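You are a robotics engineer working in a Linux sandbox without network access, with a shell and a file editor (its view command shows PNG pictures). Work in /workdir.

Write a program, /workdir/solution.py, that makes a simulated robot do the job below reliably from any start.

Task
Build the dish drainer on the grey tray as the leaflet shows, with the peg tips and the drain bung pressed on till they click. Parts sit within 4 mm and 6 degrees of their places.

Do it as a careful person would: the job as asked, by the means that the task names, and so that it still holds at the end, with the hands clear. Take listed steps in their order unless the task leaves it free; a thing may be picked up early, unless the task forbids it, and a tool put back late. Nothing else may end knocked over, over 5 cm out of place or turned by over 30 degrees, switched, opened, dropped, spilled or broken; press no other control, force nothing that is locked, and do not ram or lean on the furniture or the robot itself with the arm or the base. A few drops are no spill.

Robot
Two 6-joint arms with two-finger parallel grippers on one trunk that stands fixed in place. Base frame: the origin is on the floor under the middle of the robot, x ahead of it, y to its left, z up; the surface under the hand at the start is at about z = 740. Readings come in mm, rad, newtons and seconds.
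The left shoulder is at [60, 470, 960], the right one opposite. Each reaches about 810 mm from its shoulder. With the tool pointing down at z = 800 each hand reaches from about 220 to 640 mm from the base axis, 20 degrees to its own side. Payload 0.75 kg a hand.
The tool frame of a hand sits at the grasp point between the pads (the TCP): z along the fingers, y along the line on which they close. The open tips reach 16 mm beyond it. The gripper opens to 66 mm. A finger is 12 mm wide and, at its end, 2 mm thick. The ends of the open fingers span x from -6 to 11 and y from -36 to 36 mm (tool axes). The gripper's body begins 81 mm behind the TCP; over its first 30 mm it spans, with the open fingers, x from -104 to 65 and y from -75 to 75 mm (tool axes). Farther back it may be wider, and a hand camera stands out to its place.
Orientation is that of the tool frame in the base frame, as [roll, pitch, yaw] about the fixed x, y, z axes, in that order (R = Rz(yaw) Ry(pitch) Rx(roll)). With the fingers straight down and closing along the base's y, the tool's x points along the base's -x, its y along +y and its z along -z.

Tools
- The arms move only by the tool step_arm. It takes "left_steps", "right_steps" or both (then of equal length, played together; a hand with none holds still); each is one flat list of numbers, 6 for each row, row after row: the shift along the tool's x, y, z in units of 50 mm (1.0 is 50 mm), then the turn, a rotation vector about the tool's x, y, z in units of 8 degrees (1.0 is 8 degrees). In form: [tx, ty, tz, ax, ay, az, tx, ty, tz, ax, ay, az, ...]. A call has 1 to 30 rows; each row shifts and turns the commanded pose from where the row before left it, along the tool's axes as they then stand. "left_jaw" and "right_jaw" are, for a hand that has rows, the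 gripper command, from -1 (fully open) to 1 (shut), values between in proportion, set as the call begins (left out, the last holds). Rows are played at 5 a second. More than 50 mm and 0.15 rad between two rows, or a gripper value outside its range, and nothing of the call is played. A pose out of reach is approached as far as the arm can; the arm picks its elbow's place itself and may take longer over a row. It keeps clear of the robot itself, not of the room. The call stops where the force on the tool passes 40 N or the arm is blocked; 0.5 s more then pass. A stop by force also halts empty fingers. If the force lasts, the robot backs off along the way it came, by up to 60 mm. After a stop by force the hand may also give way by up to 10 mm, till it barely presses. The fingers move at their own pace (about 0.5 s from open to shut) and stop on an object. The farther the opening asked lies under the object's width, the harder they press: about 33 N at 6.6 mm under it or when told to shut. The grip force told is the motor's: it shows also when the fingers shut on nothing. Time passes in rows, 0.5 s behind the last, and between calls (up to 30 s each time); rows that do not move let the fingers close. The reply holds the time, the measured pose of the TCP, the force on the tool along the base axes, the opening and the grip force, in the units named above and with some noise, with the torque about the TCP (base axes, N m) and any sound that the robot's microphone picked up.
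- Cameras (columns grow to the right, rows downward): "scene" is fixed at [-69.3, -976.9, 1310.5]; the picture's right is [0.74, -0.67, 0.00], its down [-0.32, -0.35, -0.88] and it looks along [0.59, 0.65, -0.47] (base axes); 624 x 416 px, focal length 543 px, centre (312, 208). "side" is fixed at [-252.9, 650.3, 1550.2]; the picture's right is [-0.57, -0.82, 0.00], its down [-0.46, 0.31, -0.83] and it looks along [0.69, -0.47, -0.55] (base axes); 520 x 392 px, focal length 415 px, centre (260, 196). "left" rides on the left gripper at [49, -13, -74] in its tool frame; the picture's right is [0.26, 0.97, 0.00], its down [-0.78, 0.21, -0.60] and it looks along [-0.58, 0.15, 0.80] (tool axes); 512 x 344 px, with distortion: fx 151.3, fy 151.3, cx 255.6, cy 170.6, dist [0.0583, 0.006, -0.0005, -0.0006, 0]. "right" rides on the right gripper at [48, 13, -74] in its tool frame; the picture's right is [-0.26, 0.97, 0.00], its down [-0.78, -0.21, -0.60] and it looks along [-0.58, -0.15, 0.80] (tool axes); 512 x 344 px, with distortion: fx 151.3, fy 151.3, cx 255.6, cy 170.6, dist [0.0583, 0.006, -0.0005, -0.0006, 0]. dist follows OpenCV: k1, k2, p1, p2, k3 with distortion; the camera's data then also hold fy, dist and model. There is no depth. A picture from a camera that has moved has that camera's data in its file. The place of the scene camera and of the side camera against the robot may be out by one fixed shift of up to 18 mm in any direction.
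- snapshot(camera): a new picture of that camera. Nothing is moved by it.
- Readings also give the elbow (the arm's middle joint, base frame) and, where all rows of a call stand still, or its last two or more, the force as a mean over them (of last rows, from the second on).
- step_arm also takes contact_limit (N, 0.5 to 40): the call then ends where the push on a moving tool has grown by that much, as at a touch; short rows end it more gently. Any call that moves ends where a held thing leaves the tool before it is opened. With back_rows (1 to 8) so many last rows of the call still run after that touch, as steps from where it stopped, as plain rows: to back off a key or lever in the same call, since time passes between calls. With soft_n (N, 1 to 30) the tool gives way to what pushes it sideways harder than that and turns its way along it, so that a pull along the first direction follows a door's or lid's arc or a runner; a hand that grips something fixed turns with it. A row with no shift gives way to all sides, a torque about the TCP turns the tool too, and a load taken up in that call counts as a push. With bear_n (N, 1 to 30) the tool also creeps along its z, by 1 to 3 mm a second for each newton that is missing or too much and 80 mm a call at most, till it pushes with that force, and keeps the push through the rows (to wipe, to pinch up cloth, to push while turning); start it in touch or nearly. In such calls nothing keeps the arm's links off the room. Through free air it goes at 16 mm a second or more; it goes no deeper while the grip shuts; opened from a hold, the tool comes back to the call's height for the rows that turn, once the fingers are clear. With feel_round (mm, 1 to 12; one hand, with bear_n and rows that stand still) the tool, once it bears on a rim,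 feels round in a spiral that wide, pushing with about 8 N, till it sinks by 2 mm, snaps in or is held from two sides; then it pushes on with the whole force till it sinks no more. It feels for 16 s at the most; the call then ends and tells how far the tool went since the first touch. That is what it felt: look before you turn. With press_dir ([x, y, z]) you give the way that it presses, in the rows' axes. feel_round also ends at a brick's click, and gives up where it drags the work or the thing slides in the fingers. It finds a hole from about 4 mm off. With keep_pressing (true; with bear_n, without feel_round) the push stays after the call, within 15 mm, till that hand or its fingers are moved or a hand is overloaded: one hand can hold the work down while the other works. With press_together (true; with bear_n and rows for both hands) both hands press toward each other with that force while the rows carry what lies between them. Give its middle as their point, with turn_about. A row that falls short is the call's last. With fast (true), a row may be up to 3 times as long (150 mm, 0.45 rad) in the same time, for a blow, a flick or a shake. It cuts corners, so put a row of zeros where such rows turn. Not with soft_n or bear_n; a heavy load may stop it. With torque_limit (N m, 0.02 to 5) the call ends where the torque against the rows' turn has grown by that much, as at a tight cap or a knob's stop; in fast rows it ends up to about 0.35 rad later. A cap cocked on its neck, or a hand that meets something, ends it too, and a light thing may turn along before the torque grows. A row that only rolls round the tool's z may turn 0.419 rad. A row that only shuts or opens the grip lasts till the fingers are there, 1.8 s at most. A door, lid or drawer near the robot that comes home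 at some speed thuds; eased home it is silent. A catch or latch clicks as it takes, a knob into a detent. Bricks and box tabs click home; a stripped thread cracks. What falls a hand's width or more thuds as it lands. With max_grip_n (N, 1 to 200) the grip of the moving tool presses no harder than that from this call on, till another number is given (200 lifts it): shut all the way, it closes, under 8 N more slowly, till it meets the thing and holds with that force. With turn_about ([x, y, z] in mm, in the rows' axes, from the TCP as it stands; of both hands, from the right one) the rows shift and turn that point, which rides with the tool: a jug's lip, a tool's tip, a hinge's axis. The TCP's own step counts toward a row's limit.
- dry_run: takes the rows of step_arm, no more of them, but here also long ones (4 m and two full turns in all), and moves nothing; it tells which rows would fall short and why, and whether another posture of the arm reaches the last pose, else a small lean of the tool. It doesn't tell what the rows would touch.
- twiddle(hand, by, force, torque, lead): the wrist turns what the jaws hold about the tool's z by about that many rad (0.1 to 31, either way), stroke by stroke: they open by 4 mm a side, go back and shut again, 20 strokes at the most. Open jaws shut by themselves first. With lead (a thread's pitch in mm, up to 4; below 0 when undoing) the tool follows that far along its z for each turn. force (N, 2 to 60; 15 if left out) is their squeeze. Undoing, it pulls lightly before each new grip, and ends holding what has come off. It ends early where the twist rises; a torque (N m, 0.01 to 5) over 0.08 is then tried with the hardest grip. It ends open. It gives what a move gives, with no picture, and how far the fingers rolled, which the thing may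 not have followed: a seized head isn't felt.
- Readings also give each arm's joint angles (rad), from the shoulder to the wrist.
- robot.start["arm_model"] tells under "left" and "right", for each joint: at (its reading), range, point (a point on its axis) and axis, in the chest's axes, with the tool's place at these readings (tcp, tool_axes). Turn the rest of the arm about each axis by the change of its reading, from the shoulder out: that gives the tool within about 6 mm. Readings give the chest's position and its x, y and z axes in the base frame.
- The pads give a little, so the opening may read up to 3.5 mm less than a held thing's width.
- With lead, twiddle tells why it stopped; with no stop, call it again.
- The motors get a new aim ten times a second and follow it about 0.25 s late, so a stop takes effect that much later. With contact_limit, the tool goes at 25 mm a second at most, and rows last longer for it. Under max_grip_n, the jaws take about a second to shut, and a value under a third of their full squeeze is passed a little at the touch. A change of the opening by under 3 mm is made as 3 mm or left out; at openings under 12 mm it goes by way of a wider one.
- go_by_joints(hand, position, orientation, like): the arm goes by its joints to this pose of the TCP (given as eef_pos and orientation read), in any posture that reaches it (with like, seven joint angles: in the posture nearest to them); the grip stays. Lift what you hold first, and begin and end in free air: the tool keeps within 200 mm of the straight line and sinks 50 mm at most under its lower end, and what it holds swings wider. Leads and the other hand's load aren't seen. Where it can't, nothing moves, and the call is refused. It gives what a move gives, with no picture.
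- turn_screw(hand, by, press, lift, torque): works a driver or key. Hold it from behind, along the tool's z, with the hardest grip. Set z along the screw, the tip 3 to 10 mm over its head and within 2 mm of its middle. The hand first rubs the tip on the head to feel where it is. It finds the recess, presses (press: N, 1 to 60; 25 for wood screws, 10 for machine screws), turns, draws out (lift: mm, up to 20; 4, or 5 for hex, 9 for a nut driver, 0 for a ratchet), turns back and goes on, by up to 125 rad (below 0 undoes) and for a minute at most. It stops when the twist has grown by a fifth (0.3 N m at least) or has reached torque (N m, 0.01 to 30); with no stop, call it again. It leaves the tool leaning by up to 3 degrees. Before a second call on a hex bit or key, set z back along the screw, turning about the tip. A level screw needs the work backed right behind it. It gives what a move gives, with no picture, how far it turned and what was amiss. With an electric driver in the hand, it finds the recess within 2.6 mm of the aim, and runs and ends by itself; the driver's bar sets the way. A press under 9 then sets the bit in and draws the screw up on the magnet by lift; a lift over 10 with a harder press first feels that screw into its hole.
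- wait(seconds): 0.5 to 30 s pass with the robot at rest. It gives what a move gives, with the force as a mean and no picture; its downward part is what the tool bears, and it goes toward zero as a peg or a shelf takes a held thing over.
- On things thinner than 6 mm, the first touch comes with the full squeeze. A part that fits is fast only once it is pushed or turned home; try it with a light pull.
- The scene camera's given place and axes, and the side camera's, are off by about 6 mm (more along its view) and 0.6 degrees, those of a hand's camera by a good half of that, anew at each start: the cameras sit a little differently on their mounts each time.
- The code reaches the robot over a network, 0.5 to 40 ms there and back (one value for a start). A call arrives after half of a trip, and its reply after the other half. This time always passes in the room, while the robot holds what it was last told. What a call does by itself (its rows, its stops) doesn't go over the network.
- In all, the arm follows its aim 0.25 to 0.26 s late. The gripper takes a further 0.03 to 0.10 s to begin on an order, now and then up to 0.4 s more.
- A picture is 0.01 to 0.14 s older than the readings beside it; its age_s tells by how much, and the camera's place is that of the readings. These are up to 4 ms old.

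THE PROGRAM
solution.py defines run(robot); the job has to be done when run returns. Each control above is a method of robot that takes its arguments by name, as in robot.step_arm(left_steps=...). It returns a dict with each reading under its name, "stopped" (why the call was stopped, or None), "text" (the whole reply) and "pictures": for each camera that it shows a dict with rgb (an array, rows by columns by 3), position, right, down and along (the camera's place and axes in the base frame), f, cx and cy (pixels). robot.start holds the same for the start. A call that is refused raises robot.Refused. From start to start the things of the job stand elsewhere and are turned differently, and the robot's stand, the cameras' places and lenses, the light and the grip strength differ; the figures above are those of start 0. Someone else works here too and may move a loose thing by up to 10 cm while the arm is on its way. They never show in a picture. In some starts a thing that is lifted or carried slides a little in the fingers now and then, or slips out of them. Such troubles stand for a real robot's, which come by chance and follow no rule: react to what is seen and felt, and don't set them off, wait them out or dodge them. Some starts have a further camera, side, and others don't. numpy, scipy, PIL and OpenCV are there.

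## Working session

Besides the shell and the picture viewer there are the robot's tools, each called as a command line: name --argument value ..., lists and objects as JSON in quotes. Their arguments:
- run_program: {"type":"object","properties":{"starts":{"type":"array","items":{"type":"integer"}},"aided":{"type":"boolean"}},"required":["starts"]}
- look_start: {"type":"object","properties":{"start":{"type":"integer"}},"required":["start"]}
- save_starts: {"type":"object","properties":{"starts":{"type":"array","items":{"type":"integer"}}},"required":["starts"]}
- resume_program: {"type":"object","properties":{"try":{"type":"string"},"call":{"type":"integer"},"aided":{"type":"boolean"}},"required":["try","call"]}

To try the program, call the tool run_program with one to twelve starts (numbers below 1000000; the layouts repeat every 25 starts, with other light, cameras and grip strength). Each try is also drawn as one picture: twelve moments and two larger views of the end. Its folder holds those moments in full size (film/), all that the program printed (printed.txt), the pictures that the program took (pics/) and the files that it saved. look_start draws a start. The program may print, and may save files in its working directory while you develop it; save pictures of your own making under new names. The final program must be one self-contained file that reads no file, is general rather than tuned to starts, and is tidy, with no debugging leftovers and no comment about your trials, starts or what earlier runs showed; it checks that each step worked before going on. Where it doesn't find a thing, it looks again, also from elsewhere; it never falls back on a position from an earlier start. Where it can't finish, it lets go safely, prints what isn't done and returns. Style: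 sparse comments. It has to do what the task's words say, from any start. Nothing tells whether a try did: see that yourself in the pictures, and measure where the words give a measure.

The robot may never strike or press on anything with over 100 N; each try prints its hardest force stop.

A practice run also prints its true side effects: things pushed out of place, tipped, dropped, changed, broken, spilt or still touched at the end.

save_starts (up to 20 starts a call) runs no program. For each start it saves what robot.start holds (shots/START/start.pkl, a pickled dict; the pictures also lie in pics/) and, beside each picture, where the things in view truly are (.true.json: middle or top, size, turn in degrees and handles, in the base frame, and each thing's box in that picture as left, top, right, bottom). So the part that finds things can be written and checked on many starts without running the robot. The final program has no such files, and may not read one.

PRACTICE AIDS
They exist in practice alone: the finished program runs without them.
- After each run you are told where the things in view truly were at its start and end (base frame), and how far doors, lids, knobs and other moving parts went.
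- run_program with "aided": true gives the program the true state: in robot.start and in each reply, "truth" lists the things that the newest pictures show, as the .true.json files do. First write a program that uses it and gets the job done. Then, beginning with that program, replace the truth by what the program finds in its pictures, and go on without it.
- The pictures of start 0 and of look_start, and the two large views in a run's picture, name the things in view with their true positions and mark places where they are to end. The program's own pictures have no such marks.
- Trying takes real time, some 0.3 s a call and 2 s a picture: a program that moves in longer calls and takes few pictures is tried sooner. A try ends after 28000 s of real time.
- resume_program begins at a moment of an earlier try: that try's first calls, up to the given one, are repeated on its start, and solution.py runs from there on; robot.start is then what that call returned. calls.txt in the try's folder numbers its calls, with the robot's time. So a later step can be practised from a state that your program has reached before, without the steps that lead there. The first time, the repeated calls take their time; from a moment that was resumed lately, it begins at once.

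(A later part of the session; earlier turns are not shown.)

```bash
cd /workdir; sed -n 17,90p dev/src/c_*; cat dev/src/d_* dev/src/e_* dev/src/g_*
```

```text
    return points, along, tint, first | second | ((radius > 0) & (lean[..., 0] < 0.85))


def hidden(eye, points, things):
    """Which points have a solid between them and the eye."""
    far = norm(points - eye)
    rays = (points - eye) / far[:, None]
    result = np.zeros(len(points), bool)
    rods = [np.zeros((0, 8))]
    if not len(points):
        return result
    for thing in things:
        T, grow = thing.T, thing.margin
        for planes in thing.shape.hulls:
            normals = planes[:, :3] @ T[:3, :3].T
            height = normals @ (eye - T[:3, 3]) + planes[:, 3] - grow
            rate = normals @ rays.T + 1e-9
            meets = -height[:, None] / rate
            enter = np.where(rate < 0, meets, 0).max(0)
            result |= (enter < np.where(rate > 0, meets, 1e9).min(0)) & (enter < far - 0.5)
        own = thing.shape.rods
        if len(own):
            rods.append(np.hstack([carry(T, own[:, :3]), carry(T, own[:, 3:6]), own[:, 6:] * (1, 0) + grow]))
    rods = np.vstack(rods)
    length, axis = norm(rods[:, 3:6] - rods[:, :3]), unit(rods[:, 3:6] - rods[:, :3])
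    height = dot(eye - rods[:, :3], axis)
    aside = eye - rods[:, :3] - axis * height[:, None]
    rate, b = rays @ axis.T + 1e-9, rays @ aside.T
    a = 1 - rate * rate + 1e-9
    root = b * b - a * (dot(aside, aside) - rods[:, 6] ** 2)
    i, j = np.nonzero(root > 0)
    a, b, root = a[i, j], b[i, j], np.sqrt(root[i, j])
    ends = np.array([-rods[j, 7] - height[j], length[j] + rods[j, 7] - height[j]]) / rate[i, j]
    enter, leave = np.maximum((-b - root) / a, ends.min(0)), np.minimum((root - b) / a, ends.max(0))
    result[i[(enter < leave) & (leave > 0) & (enter < far[i] - 0.5)]] = True
    return result


def edge_strength(change, tint):
    """From 0 to 1: how much a relative change of colour, going outward, is like the expected edge."""
    size = np.sqrt(np.abs(2 * dot(change, change) - 5 * dot(change, TINTS[BRIGHT]) ** 2))
    agrees = np.clip(0.5 - dot(change, TINTS[tint]) / (0.25 * size + 0.004), 0.1, 1)
    return size ** 2 / (size ** 2 + 0.035 ** 2) * np.where(tint == ANY, np.float32(0.8), agrees)


@functools.lru_cache(4)
def smoothed(view):
    return cv2.GaussianBlur(view.rgb.astype(np.float32), (0, 0), 0.55)


@functools.lru_cache(4)
def slopes(view, blur):
    soft = cv2.GaussianBlur(np.log(smoothed(view) + 40), (0, 0), blur)
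    return [cv2.Sobel(soft, cv2.CV_32F, i, 1 - i, ksize=1, scale=0.2 + 0.25 * blur) for i in (1, 0)]


class View:
    """One picture; its camera is a frame of the map."""

    def __init__(self, picture, camera):
        self.camera, self.rgb = camera, picture['rgb']
        self.focal = np.array([picture['f'], picture.get('fy', picture['f'])])
        self.centre = np.array([picture['cx'], picture['cy']])
        self.lens = np.array(picture.get('dist', np.zeros(5)), float)
        self.size = np.array(self.rgb.shape[1::-1])
        self.fingers, self.blockers = [], []

    def frozen(self, ground=None):
        """The same picture, with the camera and the fingers fixed to the ground where they are now."""
        result = copy.copy(self)
        result.camera = Fixture(ground, self.camera.T) if ground else self.camera
        result.fingers = [placed(finger.kind, finger.T, finger.margin) for finger in self.fingers]
        result.clear = np.zeros(self.rgb.shape[:2], np.uint8)
        result.clear[3:-3, 3:-3] = 1
JOINTS = [0, 1, 3, 4, 5, 6]


def about(axis, angle):
    """Stacked turns about the y axis (1) or the z axis (2)."""
    T = np.zeros(np.shape(angle) + (4, 4)) + np.eye(4)
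    i, j = (axis + 1) % 3, (axis + 2) % 3
    T[..., i, i] = T[..., j, j] = np.cos(angle)
    T[..., j, i] = np.sin(angle)
    T[..., i, j] = -T[..., j, i]
    return T


def read_pose(reply, hand):
    return pose(reply[hand + '_eef_pos'], Rotation.from_euler('xyz', reply[hand + '_orientation']).as_rotvec())


class Links:
    """An arm's geometry. Its joints turn about z, y, y, z, y and z."""

    def __init__(self, start, hand):
        model = start['arm_model'][hand]
        at, axes, limits, points = (np.array(model[key])[JOINTS] for key in ('at', 'axis', 'range', 'point'))
        shoulder, elbow, wrist = points[[1, 2, 4]]
        self.signs = np.sign([axes[0, 2], 1, 1, axes[3] @ (wrist - elbow), 1, axes[5] @ (model['tcp'] - wrist)])
        self.low, self.high = np.sort(limits * self.signs[:, None]).T
        self.shoulder = shoulder + np.round(start['chest position'], -1)
        self.upper = (elbow - shoulder) @ (about(2, at[0] * self.signs[0]) @ about(1, at[1]))[:3, :3] * [1, 0, 1]
        self.fore, self.palm = norm(wrist - elbow), norm(model['tcp'] - wrist)
        self.steps = pose([self.shoulder, 0 * EZ, self.upper, EZ * self.fore, 0 * EZ, 0 * EZ])

    def chain(self, q):
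        """The frames of the six joints and of the tool."""
        frames = [np.eye(4)]
        for i, axis in enumerate((2, 1, 1, 2, 1, 2)):
            frames.append(frames[-1] @ self.steps[i] @ about(axis, q[..., i]))
        return np.stack(frames[1:] + [frames[-1] @ pose(EZ * self.palm)], -3)

    def tool(self, q):
        return self.chain(q)[..., 6, :, :]

    def twists(self, q):
        frames = self.chain(q)
        return screw(frames[range(6), :3, (2, 1, 1, 2, 1, 2)], frames[:6, :3, 3])

    def jacobian(self, q):
        """Speed of the TCP and spin of the tool for each joint."""
        result = self.twists(q)
        result[:3] += np.cross(result[3:].T, self.tool(q)[:3, 3]).T
        return result

    def solve(self, T):
        """Joint angles for tool poses, with the elbow up; the elbow is straight where the arm falls short."""
        way = T[..., :3, 3] - T[..., :3, 2] * self.palm - self.shoulder
        length, kink = norm(self.upper), np.arctan2(self.upper[0], self.upper[2])
        bend = np.arccos(np.clip((dot(way, way) - length ** 2 - self.fore ** 2) / (2 * length * self.fore), -1, 1))
        waist = np.arctan2(way[..., 1], way[..., 0])
        lift = np.arctan2(norm(way[..., :2]), way[..., 2]) - kink
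        lift = lift - np.arctan2(self.fore * np.sin(bend), length + self.fore * np.cos(bend))
        R = about(1, -lift - bend - kink) @ about(2, -waist) @ T
        return np.stack([waist, lift, bend + kink, np.arctan2(R[..., 1, 2], R[..., 0, 2]),
                         np.arccos(np.clip(R[..., 2, 2], -1, 1)), np.arctan2(R[..., 2, 1], -R[..., 2, 0])], -1)

    def refine(self, q, T):
        """Coarse joint readings, refined by the finer reading of the pose."""
        weight = np.array([10] * 3 + [1500] * 3)
        rows = np.vstack([self.jacobian(q) * weight[:, None], np.eye(6) * 400])
        return q + np.linalg.lstsq(rows, np.r_[np.r_[offset(self.tool(q), T)] * weight, np.zeros(6)], rcond=None)[0]

    def angles(self, reply, hand):
        return self.refine(np.array(reply[hand + '_joint angles'])[JOINTS] * self.signs, read_pose(reply, hand))

    def weight_torques(self, q):
        """Roughly what the links' weight does at each joint, in N m."""
        frames = self.chain(q)
        points, axes = frames[:, :3, 3], frames[range(6), :3, (2, 1, 1, 2, 1, 2)]
        middles = np.array([points[1] + points[2], points[2] + points[4], 1.2 * points[4] + 0.8 * points[6]]) / 2
        borne = (np.arange(6)[:, None] < [2, 4, 6]) * [0.8, 1.0, 1.0] * 9.81e-3
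        return (borne * np.cross(middles - points[:6, None], axes[:, None])[..., 2]).sum(1)
def lying(kind, turn):
    """The pose in which a thing, turned so, touches a surface at height 0."""
    T = pose(turn=turn)
    marks, probes = moved_marks(SHAPES[kind].marks, T), SHAPES[kind].probes
    lowest = min(marks[:, 2].min(), (carry(T, probes[:, :3])[:, 2] - probes[:, 3]).min())
    middle = (marks[:, :3].min(0) + marks[:, :3].max(0)) / 2
    return pose((-middle[0], -middle[1], -lowest)) @ T


RESTS = {kind: [(lying(kind, EX * tilt * DEG), span) for tilt, span in ways] for kind, ways in {
    'tray': [(0, FULL)], 'hoop rail': [(0, np.pi), (90, np.pi)], 'peg rail': [(0, np.pi), (90, np.pi)],
    'hoop': [(90, FULL)], 'peg': [(90, np.pi)], 'tip': [(0, 0), (180, 0), (90, FULL)], 'bung': [(0, 0), (180, 0), (90, FULL)],
    'cup': [(0, 0), (90, FULL)], 'strainer': [(0, 0), (100.5, FULL)]}.items()}
RESTS.update(bench=[(pose(), 30 * DEG)], holder=[(lying('holder', 0 * EX), 90 * DEG)])
SNAPPING = ('tip', 'bung')
ROUND = SNAPPING + ('cup', 'strainer')
LEANS = {kind: [(pose(turn=EZ * yaw) @ lying(kind, EX * tilt * DEG), 0.04 * (tilt > 0) + 0.2 * (tilt > 120 and kind not in SNAPPING))
                for tilt in range(0, 181, 15) for yaw in np.linspace(0, FULL, int(23 * np.sin(tilt * DEG)) + 1, endpoint=False)]
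         for kind in ROUND}
UNSEEN = 30
CHROMA = (np.eye(3) - 1 / 3) * np.sqrt(2) + 1 / (3 * np.sqrt(3))


def from_above(kind, rest, count):
    """Some of the edges that a thing at rest shows from above: points, outward bearings and tints."""
    marks, eye = SHAPES[kind].marks, np.array([1.0, 2, 1e4])
    points, along, tint, facing = outline(moved_marks(marks, rest), eye, EZ)
    shown = facing & (np.abs(along[:, 2]) < 0.5) & ~hidden(eye, points, [placed(kind, rest, -0.3)])
    ways = (shown * np.sqrt(marks[:, 13]))[:, None] * along[:, :2] ** 2
    share = np.cumsum(ways @ ways.sum(0) ** -0.5)
    pick = np.searchsorted(share, (np.arange(count) + 0.5) / count * share[-1])
    return points[pick], np.arctan2(-along[pick, 0], along[pick, 1]), np.where('rail' in kind, BRIGHT, tint[pick])


class Mosaic:
    """The edges of some frozen views, laid on level planes, in which things are sought."""

    def __init__(self, views, low, high, cell=2.5):
        self.views, self.cell, self.layers, self.guesses = views, cell, {}, {}
        self.grid = np.moveaxis(np.mgrid[low[0]:high[0]:cell, low[1]:high[1]:cell], 0, -1).astype(np.float32)

    def layer(self, z):
        """At each cell: the edges' mean doubled direction, their mean change of colour, and if it was seen."""
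        if z not in self.layers:
            points = np.dstack([self.grid, np.full(self.grid.shape[:2], z, np.float32)])
            total, weights = np.zeros(points.shape[:2] + (14,), np.float32), np.zeros(points.shape[:2], np.float32)
            for view in self.views:
                seen = carry(inv(view.camera.T).astype(np.float32), points)
                pixels = view.project(seen).astype(np.float32)
                weight = cv2.remap(view.clear, pixels, None, cv2.INTER_NEAREST) * (seen[..., 2] > 20)
                if not weight.any():
                    continue
                weight = weight / (dot(seen, seen) / (view.focal[0] * (view.camera.T[2, 3] - z)) + 1) ** 3
                flat = cv2.remap(np.log(smoothed(view) + 40) @ CHROMA.astype(np.float32), pixels, None, cv2.INTER_LINEAR)
                flat = cv2.GaussianBlur(flat, (0, 0), 0.6)
                gx, gy = (cv2.Sobel(flat, cv2.CV_32F, i, 1 - i, scale=1 / 8) for i in (0, 1))
                xx, yy = dot(gx, gx)[..., None], dot(gy, gy)[..., None]
                faint, bold = (1 / np.sqrt(xx + yy + floor ** 2) for floor in (0.03, 0.2))
                total += np.dstack([(xx - yy) * faint ** 2, 2 * dot(gx, gy)[..., None] * faint ** 2,
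                                    gx * faint, gy * faint, gx * bold, gy * bold]) * weight[..., None]
                weights += weight
            self.layers[z] = np.moveaxis(total * 127 / (weights[..., None] + 1e-9), -1, 0).round().astype(np.int8, order='C'), weights > 0
        return self.layers[z]

    def response(self, z, bearing, tint):
        """From 0 to 255 at each cell: how much it is like an edge with that outward bearing and tint."""
        fields, seen = self.layer(z)

        def mixed(first, weights):
            return sum(field * np.float32(weight / 127) for field, weight in zip(fields[first:], weights))

        strength = np.maximum(mixed(0, [np.cos(2 * bearing), np.sin(2 * bearing)]), 0)
        agrees = mixed(8 if tint == RED else 2, -np.outer([np.cos(bearing), np.sin(bearing)], unit(TINTS[tint] @ CHROMA)).ravel())
        strength = agrees if tint == RED else strength * (0.8 if tint == ANY else np.clip(0.55 + 1.5 * agrees, 0.1, 1))
        return np.where(seen, np.uint8(strength.clip(0, 1) * 255), np.uint8(UNSEEN))

    def seek(self, kind, rest, span, floor, count, allowed=1):
        """The likeliest poses of a thing that lies so on a surface at that height, with their scores."""
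        points, bearings, tints = from_above(kind, rest, 120 if kind in ('tray', 'bench') else 56)
        radius = norm(points[:, :2]).max()
        pad, (rows, columns) = int(radius / self.cell) + 2, self.grid.shape[:2]
        heights = np.round((points[:, 2] + floor) / 4) * 4
        best, best_yaw, maps = np.zeros((rows, columns), np.float32), np.zeros((rows, columns), np.float32), {}
        for yaw in np.linspace(-span / 2, span / 2, int(span * radius / self.cell / 1.3) + 1, endpoint=False):
            cells = np.round(carry(pose(turn=EZ * yaw), points)[:, :2] / self.cell).astype(int) + pad
            total = np.zeros((rows, columns), np.uint16)
            for (i, j), z, sector, tint in zip(cells, heights, np.round((bearings + yaw) / FULL * 24) % 24, tints):
                if (z, sector, tint) not in maps:
                    maps[z, sector, tint] = np.pad(self.response(z, sector * FULL / 24, tint), pad, constant_values=UNSEEN)
                total += maps[z, sector, tint][i:i + rows, j:j + columns]
            best_yaw[total > best] = yaw
            np.maximum(best, total, out=best)
        best *= allowed / np.float32(255 * len(points))
        found = []
        for _ in range(count):
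            i, j = np.unravel_index(best.argmax(), best.shape)
            found.append((best[i, j], pose((*self.grid[i, j], floor), EZ * best_yaw[i, j]) @ rest))
            near = (self.grid - self.grid[i, j]) @ about(2, best_yaw[i, j])[:2, :2]
            best[(np.abs(near) < np.maximum(np.abs(points[:, :2]).max(0) * 0.6, 12)).all(-1)] = 0
        return found
class Solid:
    """Some placed shapes as one body, for telling how far it is from others."""

    def __init__(self, things):
        rods, planes, probes = [np.zeros((0, 7))], [], [np.zeros((0, 4))]
        for thing in things:
            T, shape = thing.T, thing.shape
            rods.append(np.c_[carry(T, shape.rods[:, :3]), carry(T, shape.rods[:, 3:6]), shape.rods[:, 6]])
            planes += [hull @ inv(T) for hull in shape.hulls]
            probes.append(np.c_[carry(T, shape.probes[:, :3]), shape.probes[:, 3]])
        rods, self.probes = np.vstack(rods), np.vstack(probes).astype(np.float32)
        self.centres, self.radii = ((rods[:, :3] + rods[:, 3:6]) / 2).astype(np.float32), rods[:, 6].astype(np.float32)
        self.halves, self.axes = norm(rods[:, :3] - self.centres).astype(np.float32), unit(rods[:, :3] - self.centres).astype(np.float32)
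        self.planes = np.vstack(planes + [[0, 0, 0, 999]]).astype(np.float32)
        self.firsts = np.cumsum([0] + [len(hull) for hull in planes])

    def distance(self, points):
        points = points.astype(np.float32)
        result = np.maximum.reduceat(self.planes[:, :3] @ points.T + self.planes[:, 3:], self.firsts).min(0)
        if len(self.radii):
            along = points @ self.axes.T - dot(self.centres, self.axes)
            square = dot(points, points)[:, None] - 2 * points @ self.centres.T + dot(self.centres, self.centres) - along ** 2
            result = np.minimum(result, np.maximum(np.sqrt(np.abs(square)) - self.radii, np.abs(along) - self.halves).min(1))
        return result

    def gap(self, other, T):
        """The distance to another solid that is carried by T."""
        theirs, ours = carry(T, other.probes[:, :3]), self.probes
        ours = ours[((ours[:, :3] > theirs.min(0) - 30) & (ours[:, :3] < theirs.max(0) + 30)).all(1)]
        return min((self.distance(theirs) - other.probes[:, 3]).min(),
                   (other.distance(carry(inv(T), ours[:, :3])) - ours[:, 3]).min(initial=99))
```

```bash
cd /workdir; cat dev/src/f_* dev/src/h_*
```

```text
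OFFSETS = np.array([15, 10, 10, 45, 25, 50]) * 1e-3
WANDER = 1.2e-3
SAG = np.array([0, 2.72, 1.45, 12, 10, 0]) * 1e-3
FRICTION, LOAD_FRICTION = np.array([2.7, 6.8, 8.8, 3.4, 5, 2.8]) * 1e-3, np.array([0, 1.58, 0, 0, 0, 0]) * 1e-3
GIVE = np.array([6, 4, 4.4, 40, 25, 60]) * 1e-3
OPEN = 66.0


def camera_pose(picture):
    return from_axes(picture['position'], picture['right'], picture['down'], picture['along'])


def eased(length, step):
    """Shares of a way for rows that start and end gently."""
    count = int(length / step) + 1 + (length > 0.5 * step) + (length > 2 * step)
    speed = np.minimum(np.minimum(np.arange(count), np.arange(count)[::-1]) + 1, 3)
    return np.cumsum(speed) / speed.sum()


class Arm:
    """An arm as a frame of the map, which holds what has to be added to the joint readings."""

    def __init__(self, world, hand):
        start = world.robot.start
        self.world, self.hand, self.links = world, hand, Links(start, hand)
        self.states, self.errors = world.allot(12), np.zeros(12)
        world.reset(self.states, np.r_[OFFSETS, [WANDER] * 6])
        self.aim = self.reading = self.links.angles(start, hand)
        self.held, self.grip, self.turning, self.trim = None, None, np.zeros(6), np.zeros(6)
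        self.mount = inv(read_pose(start, hand)) @ camera_pose(world.picture(hand))
        self.camera = Frame(world, self, self.mount, [3.5] * 3 + [0.008] * 3)
        self.fingers = [Thing(world, kind, self, pose(), [0.1, 0.2, 0.1] + [0.001] * 3) for kind in ('finger+', 'finger-')]
        self.fingers[0].margin = self.fingers[1].margin = 1.5
        self.width = 0
        world.owners += [self, self.camera]
        self.read(start)

    @property
    def bias(self):
        return self.errors[:6] + self.errors[6:]

    def correct(self, change):
        self.errors = self.errors + change
        self.q = self.reading + self.bias
        self.T = self.links.tool(self.q)
        self.joint_twists = None

    def twists(self):
        if self.joint_twists is None:
            self.joint_twists = np.tile(self.links.twists(self.q), 2)
        result = np.zeros((6, len(self.world.cov)))
        result[:, self.states] = self.joint_twists
        return result

    def turn_to(self, reading):
        """Takes new joint readings; the part of the errors that goes with the posture fades."""
        kept, cov, states = np.exp(-norm(reading - self.reading) / 0.6), self.world.cov, self.states[6:]
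        cov[states, :] *= kept
        cov[:, states] *= kept
        cov[states, states] += WANDER ** 2 * (1 - kept ** 2)
        self.reading = reading
        self.correct(np.r_[np.zeros(6), self.errors[6:] * (kept - 1)])

    def read(self, reply):
        self.turn_to(self.links.angles(reply, self.hand))
        for finger, side in zip(self.fingers, (1, -1)):
            finger.local = pose(EY * side * (reply[self.hand + '_width'] - self.width) / 2) @ finger.local
        self.width = reply[self.hand + '_width']
        self.force = np.array(reply.get(self.hand + '_mean force', reply[self.hand + '_ft_force']))

    def snapshot(self):
        picture = self.world.picture(self.hand)
        self.turn_to(self.links.refine(self.reading, camera_pose(picture) @ inv(self.mount)))
        view = View(picture, self.camera)
        view.reading, view.fingers, view.blockers = self.reading, self.fingers, self.world.other(self).parts(4)
        return view

    def parts(self, margin=0):
        return hand_parts(self.width, self.T, margin) + [placed('forearm', self.links.chain(self.q)[2], margin)]

    def aim_for(self, q, turning):
        """The joint command that brings the arm to q against its sag and its friction."""
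        load = self.links.weight_torques(q)
        return q - self.bias - SAG * load + (FRICTION + LOAD_FRICTION * np.abs(load)) * np.tanh(turning / 7e-4)

    def push_for(self, force, at):
        """What to add to the joint command for the arm to press with that force at that point."""
        return GIVE * (self.links.twists(self.q).T @ np.r_[force, np.cross(at, force)]) * 1e-3

    def jump(self, aim):
        """Sets the joint command outright, for short moves that have to be exact."""
        T = self.links.tool(aim)
        try:
            reply = self.world.call('go_by_joints', hand=self.hand, position=T[:3, 3].tolist(),
                                    orientation=Rotation.from_matrix(T[:3, :3]).as_euler('xyz').tolist(),
                                    like=np.insert(aim * self.links.signs, 2, 0).tolist())
        except self.world.robot.Refused:
            return self.play(np.linspace(self.aim, aim, 4)[[1, 2, 3, 3]])
        self.aim = aim
        return reply

    def anchor(self):
        """Makes the command known again, and lets the arm rest where it is."""
        self.jump(self.aim_for(self.q, np.zeros(6)))

    def settle(self, T, back):
        """Comes to a pose from a little way back, so that every joint ends turning one known way, and learns the miss."""
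        q = self.links.solve(T)
        ahead = q - self.links.solve(pose(back) @ T)
        self.turning = np.where(ahead < 0, -1.0, 1.0)
        self.jump(self.aim_for(q - self.turning * np.maximum(np.abs(ahead), 0.003), -self.turning))
        self.advance(T)
        self.trim = np.clip(self.trim + q - self.q, -0.015, 0.015)

    def advance(self, T, extra=0):
        """Goes on the way it settled."""
        return self.jump(self.aim_for(self.links.solve(T), self.turning) + self.trim + extra)

    def bear_along(self, poses, forces, at):
        """Goes on from a touch through the poses, pressing at a point with a force for each."""
        aims, path = [], self.links.solve(np.array(poses))
        for last, q, force in zip(path, path[1:], forces):
            self.turning = np.where(np.abs(q - last) > 1e-3, np.sign(q - last), self.turning)
            aims.append(self.aim_for(q, self.turning) + self.trim + self.push_for(force, at))
        return self.play(np.array(aims))

    def play(self, aims, opening=None, **options):
        """Sends joint commands as rows; a stop ends it."""
        if opening is not None:
            options[self.hand + '_jaw'] = float(np.clip(1 - 2 * opening / OPEN, -1, 1))
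        aims = np.vstack([np.linspace(a, b, int(self.span(a, b) / 42) + 2)[1:] for a, b in zip([self.aim, *aims], aims)])
        for first in range(0, len(aims), 30):
            poses = self.links.tool(np.vstack([self.aim, aims[first:first + 30]]))
            steps = inv(poses[:-1]) @ poses[1:]
            rows = np.hstack([steps[:, :3, 3] / 50, rotvec(steps) / (8 * DEG)]).round(6)
            reply = self.world.call('step_arm', **{self.hand + '_steps': rows.ravel().tolist()}, **options)
            self.aim = aims[first:first + 30][-1]
            if reply['stopped']:
                break
        return reply

    def follow(self, path, opening=None, rest=1, **options):
        """Goes through true joint angles, one row each."""
        aims, last, turning, self.trim = [], self.q, np.zeros(6), np.zeros(6)
        for q in path:
            turning = q - last if (q != last).any() else turning
            aims.append(self.aim_for(q, turning))
            last = q
        return self.play(np.array(aims + aims[-1:] * rest), opening, **options)

    def nearest(self, T):
        """Joint angles for the pose, or for one near it that is within easy reach."""
        way = T[:3, 3] - T[:3, 2] * self.links.palm - self.links.shoulder
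        q = self.links.solve(pose(-unit(way) * max(norm(way) - 585, 0)) @ T)
        q[4] = max(q[4], 0.3)
        return q

    def span(self, start, end):
        """How far the tool goes between two postures; a turn counts as its arc at 300 mm."""
        poses = self.links.tool(np.linspace(start, end, 13))
        steps = inv(poses[:-1]) @ poses[1:]
        return 12 * max(norm(steps[:, :3, 3]).max(), 300 * norm(rotvec(steps)).max())

    def swing(self, start, end, step=34):
        """Joint angles on the straight way between two postures."""
        return list(start + (end - start) * eased(max(self.span(start, end), 150 * np.abs(end - start).max()), step)[:, None])

    def line(self, start, end, step=20):
        """Joint angles on the straight way between two tool poses."""
        shift, turn = offset(start, end)
        shares = eased(max(norm(shift), 300 * norm(turn)), step)
        return list(self.links.solve(np.array([blend(start, end, share) for share in shares])))
DOWN = pose(turn=EY * np.pi)
HOOP_SLOTS = [pose((0, y, 4)) for y in range(-85, 86, 34)]
PEG_SLOTS = [pose((-126, y, 4)) for y in (-65, 0, 65)]
LOOSE = {'cup': 1, 'strainer': 1, 'peg rail': 1, 'hoop rail': 2, 'tip': 3, 'bung': 1}
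SEARCH_LOW, SEARCH_HIGH = np.array([-360, -860]), np.array([190, 230])


def hand_pose(place, yaw=0, lean=0, toward=0):
    """The tool pointing down, turned by yaw and then leaning its tip toward a bearing; in degrees."""
    axis = np.array([np.sin(toward * DEG), -np.cos(toward * DEG), 0])
    return pose(place, axis * lean * DEG) @ pose(turn=EZ * yaw * DEG) @ DOWN


def middle(thing):
    return carry(thing.T, thing.shape.middle)


def spine(kind):
    """Points well inside a thing."""
    return SHAPES[kind].middle + np.linspace(-70, 70, 5)[:, None] * EX * ('rail' in kind) + EZ * 43 * (kind == 'hoop')


def inside(T, points, low, high):
    """How far inside a rectangle of a level frame the points lie."""
    local = (points[..., :2] - T[:2, 3]) @ T[:2, :2]
    return np.minimum(local - low, high - local).min(-1)


class World(Chart):
    """The map of the robot, the bench and the parts."""

    def __init__(self, robot):
        super().__init__()
        self.robot, self.arms, self.handled, self.clicks = robot, [], set(), 0
        self.left, self.right = self.arms = [Arm(self, hand) for hand in ('left', 'right')]
        self.mat = self.holder = self.tray = None

    def picture(self, camera):
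        return self.robot.snapshot(camera=camera)['pictures'][camera]

    def call(self, tool, **arguments):
        reply = getattr(self.robot, tool)(**arguments)
        self.clicks += 'snap' in reply['text']
        for arm in self.arms:
            arm.read(reply)
        return reply

    def other(self, arm):
        return self.left if arm is self.right else self.right

    def parts(self, kind):
        return [thing for thing in self.things if thing.kind == kind]

    def family(self, things):
        """The things and all that rests on them."""
        carried = [t for t in self.things if t.parent in things and t not in things and not t.lost]
        return self.family(list(things) + carried) if carried else list(things)

    def known(self, without=()):
        """The loose things whose places are known."""
        found = self.family([self.mat] + [arm.held for arm in self.arms if arm.held])
        return [t for t in found[1:] if t not in without]

    def on_mat(self, points):
        return inside(self.mat.T, points, (D.mat_x0, D.mat_y0), (D.mat_x1, D.mat_y1))

    def find_bench(self):
        picture = self.picture('scene')
        view = View(picture, SimpleNamespace(T=camera_pose(picture))).frozen()
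        T = Mosaic([view], (100, -950), (850, 550), 5).seek('bench', *RESTS['bench'][0], MAT_Z, 1)[0][1]
        self.mat = Thing(self, 'mat', None, T, [15, 15, 1, 0.0005, 0.0005, 0.015])
        self.holder = Thing(self, 'holder', self.mat, pose(), [0.7, 0.7, 0.1, 0.0005, 0.0005, 0.003])
        for kind, slots in (('hoop', HOOP_SLOTS), ('peg', PEG_SLOTS)):
            for T in slots:
                Thing(self, kind, self.holder, T, [0.5, 0.5, 0.2, 0.01, 0.01, 0.005])

    def calibrate(self, arm, views, things):
        """Learns an arm's errors from pictures it has taken, and returns those that agree with the map, frozen."""
        now, agreed = arm.reading, []
        for view in views:
            arm.turn_to(view.reading)
            if self.register(view, things):
                agreed.append(view)
        frozen = []
        for view in agreed:
            arm.turn_to(view.reading)
            self.fit(view, things, spreads=(1.5, 1, 1), keep=False)
            frozen.append(view.frozen(self.mat))
        arm.turn_to(now)
        return frozen

    def find_mount(self, arm, views):
        """Places the hand camera by the fingers, which stay sharp in the mean of its pictures."""
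        view = copy.copy(views[0])
        view.rgb = sum(v.rgb / len(views) for v in views)
        return self.register(view, arm.fingers, good=1, least=0.55, tries=4)

    def best_views(self, thing, views, T, count):
        """The views that show most of a thing at that pose, and how much of it each would show."""
        shown = []
        for view in views:
            _, pixels, _, weight, _ = view.trace(thing.shape.marks[::2], inv(view.camera.T) @ T)
            shown.append(2 * weight[weight > 0] @ view.clear[tuple(pixels[weight > 0].astype(int).T[::-1])])
        return {views[i]: shown[i] for i in np.argsort(shown)[::-1][:count] if shown[i] > 4}

    def judge(self, thing, views, T, tilt=0, parent=None):
        """Fits a thing near a guessed pose, and tells how well it matches."""
        sigma = [2.5, 2.5, 0.3, 0.001, 0.001, 0.03] + np.array([7, 7, 22, 1, 1, 0.3]) * tilt
        back = inv((parent or self.mat).T)
        thing.attach(parent or self.mat, back @ T, sigma, carry(back @ T, thing.shape.middle))
        results, views = [], self.best_views(thing, views, T, 4)
        for view in views:
            moved = self.search(view, [thing], 700) if tilt and not results else None
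            self.fit(view, [thing], moved, (3, 2, 1.5, 1))
            results.append(copy.copy(thing))
        return quality(results) * min(sum(result.shown for result in results) / (0.5 * sum(views.values()) + 1e-6), 1)

    def guesses(self, kind, mosaic, others):
        """Poses in which the mosaic may show a thing of that kind, the likeliest first, with a doubt for each."""
        if kind not in mosaic.guesses:
            mosaic.guesses[kind] = [
                [(score, 0.08 * (number > 0) + 0.04 * (height > 0), self.top_outward(kind, T))
                 for score, T in mosaic.seek(kind, rest, span, self.mat.T[2, 3] + height, 10, allowed) if score > 0]
                for number, (rest, span) in enumerate(RESTS[kind]) for height, allowed in self.floors(kind, mosaic.grid)]
        ranked = []
        for peaks in mosaic.guesses[kind]:
            free = [peak for peak in peaks if others.distance(carry(peak[2], spine(kind))).min() > 2]
            ranked += [(0.03 * rank + doubt * (1 + ('rail' in kind)) - score, doubt, T) for rank, (score, doubt, T) in enumerate(free)]
        return [entry[1:] for entry in sorted(ranked, key=lambda entry: entry[0])]

    def floors(self, kind, grid):
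        """The heights at which things can lie, and where."""
        floors = [(0, self.on_mat(grid) > -15), (TABLE_Z - MAT_Z, (self.on_mat(grid) < 25) & (kind not in ('tray', 'holder')))]
        if kind in self.handled:
            on_tray = inside(self.tray.T, grid, (-160, -110), (160, 110)) > 0
            floors += [(5, on_tray), (22, inside(self.holder.T, grid, (D.ho_x0, -D.ho_y), (D.ho_x1, D.ho_y)) > 0), (27, on_tray)]
        return [(height, allowed) for height, allowed in floors if allowed.any()]

    def top_outward(self, kind, T):
        """A rail on its side is taken to have rolled off the mat."""
        flipped = 'rail' in kind and np.diff(self.on_mat(carry(T, np.outer([-20, 40], EZ))))[0] > 1
        return T @ spin(EX * np.pi, SHAPES[kind].middle) if flipped and T[2, 2] < 0.5 else T

    def postures(self, thing, views, T):
        """Out of all the ways a round thing can lean, the likeliest at the place of pose T, with a doubt for each."""
        point, views = carry(T, thing.shape.middle), self.best_views(thing, views, T, 3)
        shifts = np.mgrid[-6:7, -6:7, :1].reshape(3, -1).T * (1.2 + thing.shape.size / 30)
        found = []
        for (height, _), (rest, doubt) in itertools.product(self.floors(thing.kind, point[None]), LEANS[thing.kind]) if views else ():
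            T = pose((*point[:2], self.mat.T[2, 3] + height)) @ rest
            votes, shown = map(sum, zip(*(view.votes(thing.kind, T, shifts, 1.6) for view in views)))
            found.append((votes.max() / (shown + 3) - doubt / 2, doubt, pose(shifts[votes.argmax()]) @ T))
        chosen = []
        for _, doubt, T in sorted(found, key=lambda entry: -entry[0]):
            if len(chosen) < 7 and all(T[:3, 2] @ other[:3, 2] < 0.95 or norm(T[:3, 3] - other[:3, 3]) > 7 for _, other in chosen):
                chosen.append((doubt, T))
        return chosen

    def find(self, thing, mosaic, enough=0.8):
        """Seeks a lost thing in all the ways it can lie, and leaves it where it matches best; returns how well."""
        others, results = Solid(self.known(self.family([thing]))), []

        def weigh(doubt, T, tilt=0, parent=None):
            score = self.judge(thing, mosaic.views, T, tilt, parent) - doubt
            free = parent or others.distance(carry(thing.T, spine(thing.kind))).min() > 0
            results.append((score * bool(free), thing.T, self.save()))

        def best():
            return max(results, key=lambda result: result[0])

        weigh(0, thing.T, 0.01, None if thing.parent is self.mat else thing.parent)
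        for i, guess in enumerate(self.guesses(thing.kind, mosaic, others)[:10]):
            if i < 3 or best()[0] < 0.9:
                weigh(*guess)
        places = []
        for _, T, _ in sorted(results, key=lambda result: -result[0]) if thing.kind not in ('tray', 'holder') else ():
            if len(places) < 3 and all(norm(carry(T, thing.shape.middle) - carry(other, thing.shape.middle)) > 15 for other in places):
                places.append(T)
                if best()[0] < 0.95:
                    weigh(0.04 + 0.06 * (thing.kind not in ROUND) + 0.06 * (T[2, 2] < 0.8), T, 0.2)
        for T in places:
            for doubt, leaning in self.postures(thing, mosaic.views, T) if thing.kind in ROUND and best()[0] < enough else ():
                weigh(doubt, leaning, 0.08)
            enough = min(enough, 0.8)
        self.restore(best()[2])
        thing.loosen([1, 1, 0, 0, 0, 0.01])
        return best()[0]
```

```bash
cd /workdir; cat dev/src/i_*
```

```text
PLAY = 13.0
BACK = pose(-EZ * 45)
NEVER = 1e3
CRUISE_Z = 850
WAYS = [(pose([EZ * up, -EZ * back]), wanted, most) for up, back, wanted, most in (
    (0, 0, 5, NEVER), (0, 20, 7, NEVER), (20, 0, 10, NEVER), (0, 45, 12, NEVER), (60, 0, 18, 4), (50, 45, 18, 4))]


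@functools.lru_cache(None)
def hand_solid(opening):
    return Solid(hand_parts(opening))


def blindness(kind, T, width):
    """The share of a held thing's foot that the hand camera cannot see."""
    marks, eye = SHAPES[kind].marks, np.array([48.0, 0, -74])
    foot = carry(inv(T), marks[marks[:, 2] < 12, :3])
    return np.mean(hidden(eye, foot, hand_parts(width, margin=2)[1:]) | ((foot - eye) @ (1, 0, -0.14) > 0))


def make_grips(kind, depth, spots, rolls, leans, plays=(PLAY,)):
    """Ways to pinch a thing. A spot is a point, the axis round which the hand may roll, the width there and a cost."""
    grips, body = [], Solid([placed(kind, pose())])
    for (point, axis, width, cost), roll, lean, play in itertools.product(spots, rolls, leans, plays):
        T = pose(point, np.multiply(axis, roll * DEG)) @ pose(turn=EY * lean * DEG) @ DOWN @ pose(-EZ * depth)
        opening = min(width + play, OPEN)
        if min(body.gap(hand_solid(opening), T @ pose(-EZ * back)) for back in (0, 15)) > 1.5:
            slant = min(abs(lean), 180 - abs(lean))
            cost += (PLAY - play) / 3 + (slant / 60) ** 2 + max(lean, 0) / 60 * (lean < 90) + (kind == 'hoop') * (roll / 35) ** 2
            blind = 0 if 'rail' in kind else 8 * blindness(kind, T, width)
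            grips.append(SimpleNamespace(T=T, width=width, opening=opening, cost=cost, depth=depth, blind=blind))
    return grips


def round_grips(kind, depth, *spots):
    return make_grips(kind, depth, [(EZ * z, EX, width, cost) for z, width, cost in spots], [0], range(-165, 181, 15),
                      (PLAY, PLAY / 2) if kind in SNAPPING else (PLAY,))


def rail_grips(kind, width, height):
    return [grip for depth, cost in ((9, 0), (13, 1), (17.5, 2.5)) for grip in make_grips(
        kind, depth, [((x, 0, height / 2), EX, width, cost + (x / 45) ** 2) for x in (0, -30, 30, -60, 60)],
        (0, 90, 180, 270), range(-45, 46, 15))]


HOOP_SPOTS = [((0, 0, 88), EX, 6, 0)] + [spot for side in (1, -1) for spot in (
    ((18 * side, 0, 88), EX, 6, 0.3), ((41.2 * side, 0, 81.2), unit(EX - EZ * side), 6, 1.0), ((48 * side, 0, 52), EZ, 6, 1.5))]
GRIPS = {'hoop rail': rail_grips('hoop rail', 22, 22), 'peg rail': rail_grips('peg rail', 26, 24),
         'hoop': make_grips('hoop', 7, HOOP_SPOTS, (0, -20, 20, -40, 40, -60, 60), range(-75, 76, 15))
         + make_grips('hoop', 14.8, HOOP_SPOTS, (-90, 90), range(-45, 46, 15)),
         'peg': round_grips('peg', 9, (102, 12, 0.8), (72, 12, 0.4), (44, 12, 0)) + round_grips('peg', 12, (85, 12, 3), (50, 12, 3)),
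         'tip': round_grips('tip', 11, (8, 20, 0), (11, 20, 0.6)), 'bung': round_grips('bung', 11.5, (17.5, 12, 0), (7, 24, 3)),
         'cup': round_grips('cup', 8, (56, 56, 0), (40, 56, 0.3)), 'strainer': round_grips('strainer', 11, (84, 16, 0))}
TURNS = {kind: pose(turn=EZ * np.linspace(0, FULL, 2 if kind in ('hoop', 'hoop rail', 'peg rail') else 24, endpoint=False)[:, None])
         for kind in GRIPS}
MEETINGS = pose(np.array(list(itertools.product((340, 420), (-50, 0, 50), (950, 1010))))[np.arange(900) % 12],
                Rotation.random(900, random_state=1).as_rotvec())
MAT_SPOTS = np.array([(x, y, 0.0) for x in range(-215, 40, 35) for y in range(-700, 100, 35)])
HOLDER_SPOTS = np.array([(-87, y, 22.0) for y in (-70, 0, 70)])
STOPS = {kind: [(ways[0][0], yaw) for yaw in ((0, np.pi / 2) if 'rail' in kind else (0,))]
         + [(ways[-1][0], yaw) for yaw in (np.arange(4) * np.pi / 2 if kind in SNAPPING else ())] for kind, ways in RESTS.items()}


def strain(arm, tools):
    """How awkward tool poses are for an arm; NEVER if it cannot take them."""
    links = arm.links
    q = links.solve(tools)
    reach = norm(tools[..., :3, 3] - tools[..., :3, 2] * links.palm - links.shoulder)
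    spare = np.minimum(q - np.maximum(links.low, [-9, -9, -9, -1.9, 0.2, -9]), np.minimum(links.high, [9, 9, 2.7, 1.9, 9, 9]) - q).min(-1)
    cost = (np.maximum(reach - 520, 0) / 60) ** 2 + (np.maximum(0.5 - spare, 0) / 0.35) ** 2 + 0.1 * q[..., 3] ** 2 + 0.04 * q[..., 5] ** 2
    return np.where((reach < 597) & (spare > 0.1), cost + (np.maximum(reach - 585, 0) / 6) ** 2, NEVER)


def loaded(arm, opening):
    return Solid(hand_parts(opening) + ([placed(arm.held.kind, arm.held.local)] if arm.held else []))


def present_grip(arm):
    return SimpleNamespace(**{**vars(arm.grip), 'T': inv(arm.held.local)})


def crowding(gap, wanted=5, most=NEVER):
    return most if gap < 1.2 else 1.25 * max(1 - gap / wanted, 0) ** 2


def raised(T, height):
    return pose(EZ * height) @ T


class Planner(World):
    """Finds grips, hand-overs and routes that keep clear of everything."""
    whim = 0  # chance share in the costs, so that a failed plan is not made again

    def scene(self, arm=None, without=()):
        """All that the arm could touch; with no arm, all but the hands and their loads."""
        loads = [a.held for a in self.arms if arm in (a, None)]
        things = [t for t in self.things if t.margin < 0 and t not in loads and t not in without and not t.lost]
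        hands = [part for other in self.arms if arm not in (other, None) for part in other.parts()]
        return Solid(things + hands + [placed('room', self.mat.T), placed('stand', pose())])

    def offers(self, arm, thing, T, rise, grips=None, besides=0):
        """For each grip on the thing at pose T: what it costs the arm, besides other costs, and the tool's best pose."""
        grips, scene = grips or GRIPS[thing.kind], self.scene(without=[thing])
        tools = T @ TURNS[thing.kind] @ np.array([grip.T for grip in grips])[:, None]
        awkward = np.max([strain(arm, t) for t in (tools, tools @ BACK, raised(tools, rise))], 0) + NEVER * (tools[..., 2, 2] > -0.2)
        awkward += np.reshape(besides, (-1, 1))
        costs, best = np.full(len(grips), NEVER), tools[:, 0].copy()
        for i, grip in enumerate(grips):
            for j in np.argsort(awkward[i]):
                tool, cost = tools[i, j], awkward[i, j]
                if cost >= costs[i]:
                    break
                for way, wanted, most in WAYS:
                    if cost < costs[i]:
                        cost += crowding(scene.gap(hand_solid(grip.opening), way[0] @ tool @ way[1]), wanted, most)
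                if cost < costs[i]:
                    costs[i], best[i] = cost, tool
        return costs + [grip.cost for grip in grips] + self.whim * self.random.random(len(grips)), best

    def passes(self, kind, giver, holds, giving, taking):
        """Yields hand-overs, cheapest pairs of grips first: cost, the giver's grip's number, and how the thing is passed."""
        grips, turns, scene = GRIPS[kind], TURNS[kind][::1 + (len(TURNS[kind]) > 2)], self.scene()
        taker = self.other(giver)
        mine, theirs = np.argsort(giving)[:min((giving < NEVER).sum(), 60)], np.argsort(taking)[:min((taking < NEVER).sum(), 60)]
        if not len(mine) or not len(theirs):
            return
        between = inv(np.array([holds[i].T for i in mine]))[:, None, None] @ turns @ np.array([grips[k].T for k in theirs])[:, None]
        costs = giving[mine, None, None] + taking[theirs, None] + 2 * np.maximum(between[..., 2, 2] + 0.3, 0) ** 2
        costs += NEVER * (between[..., 2, 2] > 0.5)
        for flat in np.argsort(costs, axis=None)[:min((costs < NEVER).sum(), 1500)]:
            at = np.unravel_index(flat, costs.shape)
            i, k = mine[at[0]], theirs[at[1]]
            gap = hand_solid(holds[i].opening).gap(hand_solid(grips[k].opening), between[at])
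            if gap < 3:
                continue
            first = MEETINGS @ pose(-between[at][:3, 3] / 2)
            second = first @ between[at]
            awkward = sum(np.maximum(strain(arm, t), strain(arm, t @ BACK)) for arm, t in ((giver, first), (taker, second)))
            awkward += 0.5 * (1 - (first @ inv(holds[i].T))[:, 2, 2])
            for j in np.argsort(awkward)[:min((awkward < NEVER).sum(), 4)]:
                load = Solid(hand_parts(OPEN) + [placed(kind, inv(holds[i].T))])
                if min(scene.gap(load, first[j]), scene.gap(hand_solid(OPEN), second[j])) > 25:
                    passing = SimpleNamespace(taker=taker, grip=grips[k], giving=first[j], taking=second[j])
                    yield costs[at] + awkward[j] + max(14 - gap, 0) ** 2 / 60, i, passing
                    break

    def setting(self, arm, thing, goal, rise, grips=None):
        """As offers, for a goal at which the thing's foot has to be seen."""
        return self.offers(arm, thing, goal, rise, grips, [grip.blind for grip in grips or GRIPS[thing.kind]])[0]

    def plan(self, thing, goal, rise):
        """The cheapest way to get the thing to the goal: who takes it how, and a first hand-over or stop if needed."""
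        setting = {arm: self.setting(arm, thing, goal, rise) for arm in self.arms}
        holder = next((arm for arm in self.arms if arm.held is thing), None)
        starts = [SimpleNamespace(arm=holder, grips=[present_grip(holder)], costs=np.zeros(1), tools=[holder.T])] if holder else [
            SimpleNamespace(arm=arm, grips=GRIPS[thing.kind], costs=costs, tools=tools)
            for arm in self.arms for costs, tools in [self.offers(arm, thing, thing.T, 30)] if costs.min() < NEVER]
        best = SimpleNamespace(cost=NEVER)
        for enough, ways in ((0, self.straight), (5, self.passed), (9, self.relayed), (20, self.passed_twice), (40, self.cleared)):
            for start in starts if best.cost > enough else ():
                for cost, i, more in ways(thing, start, goal, rise, setting):
                    if cost < best.cost:
                        best = SimpleNamespace(cost=cost, arm=start.arm, grip=start.grips[i], tool=start.tools[i], **more)
        return best if best.cost < NEVER else None

    def straight(self, thing, start, goal, rise, setting):
        onward = self.setting(start.arm, thing, goal, rise, start.grips) if start.arm.held else setting[start.arm]
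        yield (start.costs + onward).min(), np.argmin(start.costs + onward), {}

    def passed(self, thing, start, goal, rise, setting):
        other = self.other(start.arm)
        if thing.kind not in ('tip', 'bung'):
            for cost, i, passing in itertools.islice(self.passes(thing.kind, start.arm, start.grips, start.costs, setting[other]), 20):
                yield cost + 3, i, dict(passing=passing)

    def passed_twice(self, thing, start, goal, rise, setting):
        own = np.array([grip.cost for grip in GRIPS[thing.kind]])
        if thing.kind not in ('tip', 'bung'):
            for cost, i, passing in itertools.islice(self.passes(thing.kind, start.arm, start.grips, start.costs, own), 12):
                for back in itertools.islice(self.passes(thing.kind, passing.taker, [passing.grip], np.zeros(1), setting[start.arm]), 1):
                    yield cost + back[0] + 6, i, dict(passing=passing)

    def spots(self, thing):
        """Places on the mat and on the packing block, and the room that the thing would have round it at each."""
        low, high = carry(self.mat.T, MAT_SPOTS), carry(self.holder.T, HOLDER_SPOTS)
        others = Solid(self.known([thing]))
        room = np.r_[others.distance(low + EZ * 3), Solid(self.known([thing, self.holder])).distance(high + EZ * 3)]
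        spots = np.vstack([low, high])
        return spots, np.minimum(room, 0.7 * others.distance(spots + EZ * 75)) - norm(np.ptp(thing.shape.probes[:, :2], axis=0)) / 2

    def relayed(self, thing, start, goal, rise, setting):
        """Ways that lay the thing down at a free spot, from where either arm goes on."""
        spots, room = self.spots(thing)
        for taker in self.arms if thing.kind not in ('hoop', 'peg') else ():
            far = np.max([norm(spots - arm.links.shoulder) for arm in (start.arm, taker)], 0).clip(480) - room.clip(0, 60)
            for j in np.argsort(np.where(room > 25, far, np.inf))[:3] if setting[taker].min() < NEVER else ():
                bearing = np.arctan2(*(spots[j] - taker.links.shoulder)[1::-1])
                for T in [pose(spots[j], EZ * (bearing + yaw)) @ rest for rest, yaw in STOPS[thing.kind]]:
                    costs = self.offers(start.arm, thing, T, 30, start.grips, start.costs)[0]
                    if costs.min() < NEVER:
                        onward = self.offers(taker, thing, T, 30, None, setting[taker])[0]
                        yield costs.min() + onward.min() + 4, np.argmin(costs), dict(stop=T)

    def cleared(self, thing, start, goal, rise, setting):
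        """Ways that only get the thing out into the open."""
        spots, room = self.spots(thing)
        far = norm(spots - start.arm.links.shoulder).clip(480) - room.clip(0, 60)
        for j in np.argsort(np.where(room > 15, far, np.inf))[:2] if min(map(min, setting.values())) < NEVER else ():
            for (rest, _), yaw in itertools.product(RESTS[thing.kind], range(0, 360, 60)):
                T = pose(spots[j], EZ * yaw * DEG) @ rest
                costs = self.offers(start.arm, thing, T, 30, start.grips, start.costs)[0]
                yield costs.min() + 35, np.argmin(costs), dict(stop=T)

    def route(self, arm, goal, opening, care):
        """Joint angles that lead the hand and its load to the goal's, clear of the scene, or None."""
        body, scene, links = loaded(arm, opening), self.scene(arm), arm.links
        ends = links.tool(np.array([arm.q, goal]))
        room = [min(scene.gap(body, T), 25) for T in ends]

        def lowest(tools):
            return (carry(tools, body.probes[:, :3])[..., 2] - body.probes[:, 3]).min(-1)

        def clear(path):
            tools = links.tool(np.array(path))
            away = norm(tools[:, :3, 3] - ends[:, None, :3, 3])
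            aside = norm(tools[:, :2, 3] - ends[:, None, :2, 3])
            high = lowest(tools) > np.minimum((lowest(ends)[:, None] + 0.7 * care * aside - 25).min(0), CRUISE_Z)
            needed = np.minimum((np.array(room)[:, None] + 0.2 * care * (away - 25).clip(0) - 3).min(0), 6 + 16 * care)
            return high.all() and all(scene.gap(body, T) > least for T, least in zip(tools, needed))

        def stops(T, q):
            found = [(0, q)]
            for up, back in ((50, 0), (40, 50), (100, 0), (90, 70), (160, 30), (140, 120), (230, 100)):
                via = arm.nearest(raised(T, up) @ pose(-EZ * back))
                if strain(arm, links.tool(via)) < NEVER and clear(arm.swing(q, via, 15)):
                    found.append((up + back, via))
            return found

        if clear(arm.swing(arm.q, goal, 15)):
            return arm.swing(arm.q, goal)
        pairs = itertools.product(stops(ends[0], arm.q), stops(ends[1], goal))
        for (_, a), (_, b) in sorted(pairs, key=lambda pair: pair[0][0] + pair[1][0])[1:]:
            if clear(arm.swing(a, b, 15)):
                return [q for start, end in ((arm.q, a), (a, b), (b, goal)) if start is not end for q in arm.swing(start, end)]
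```

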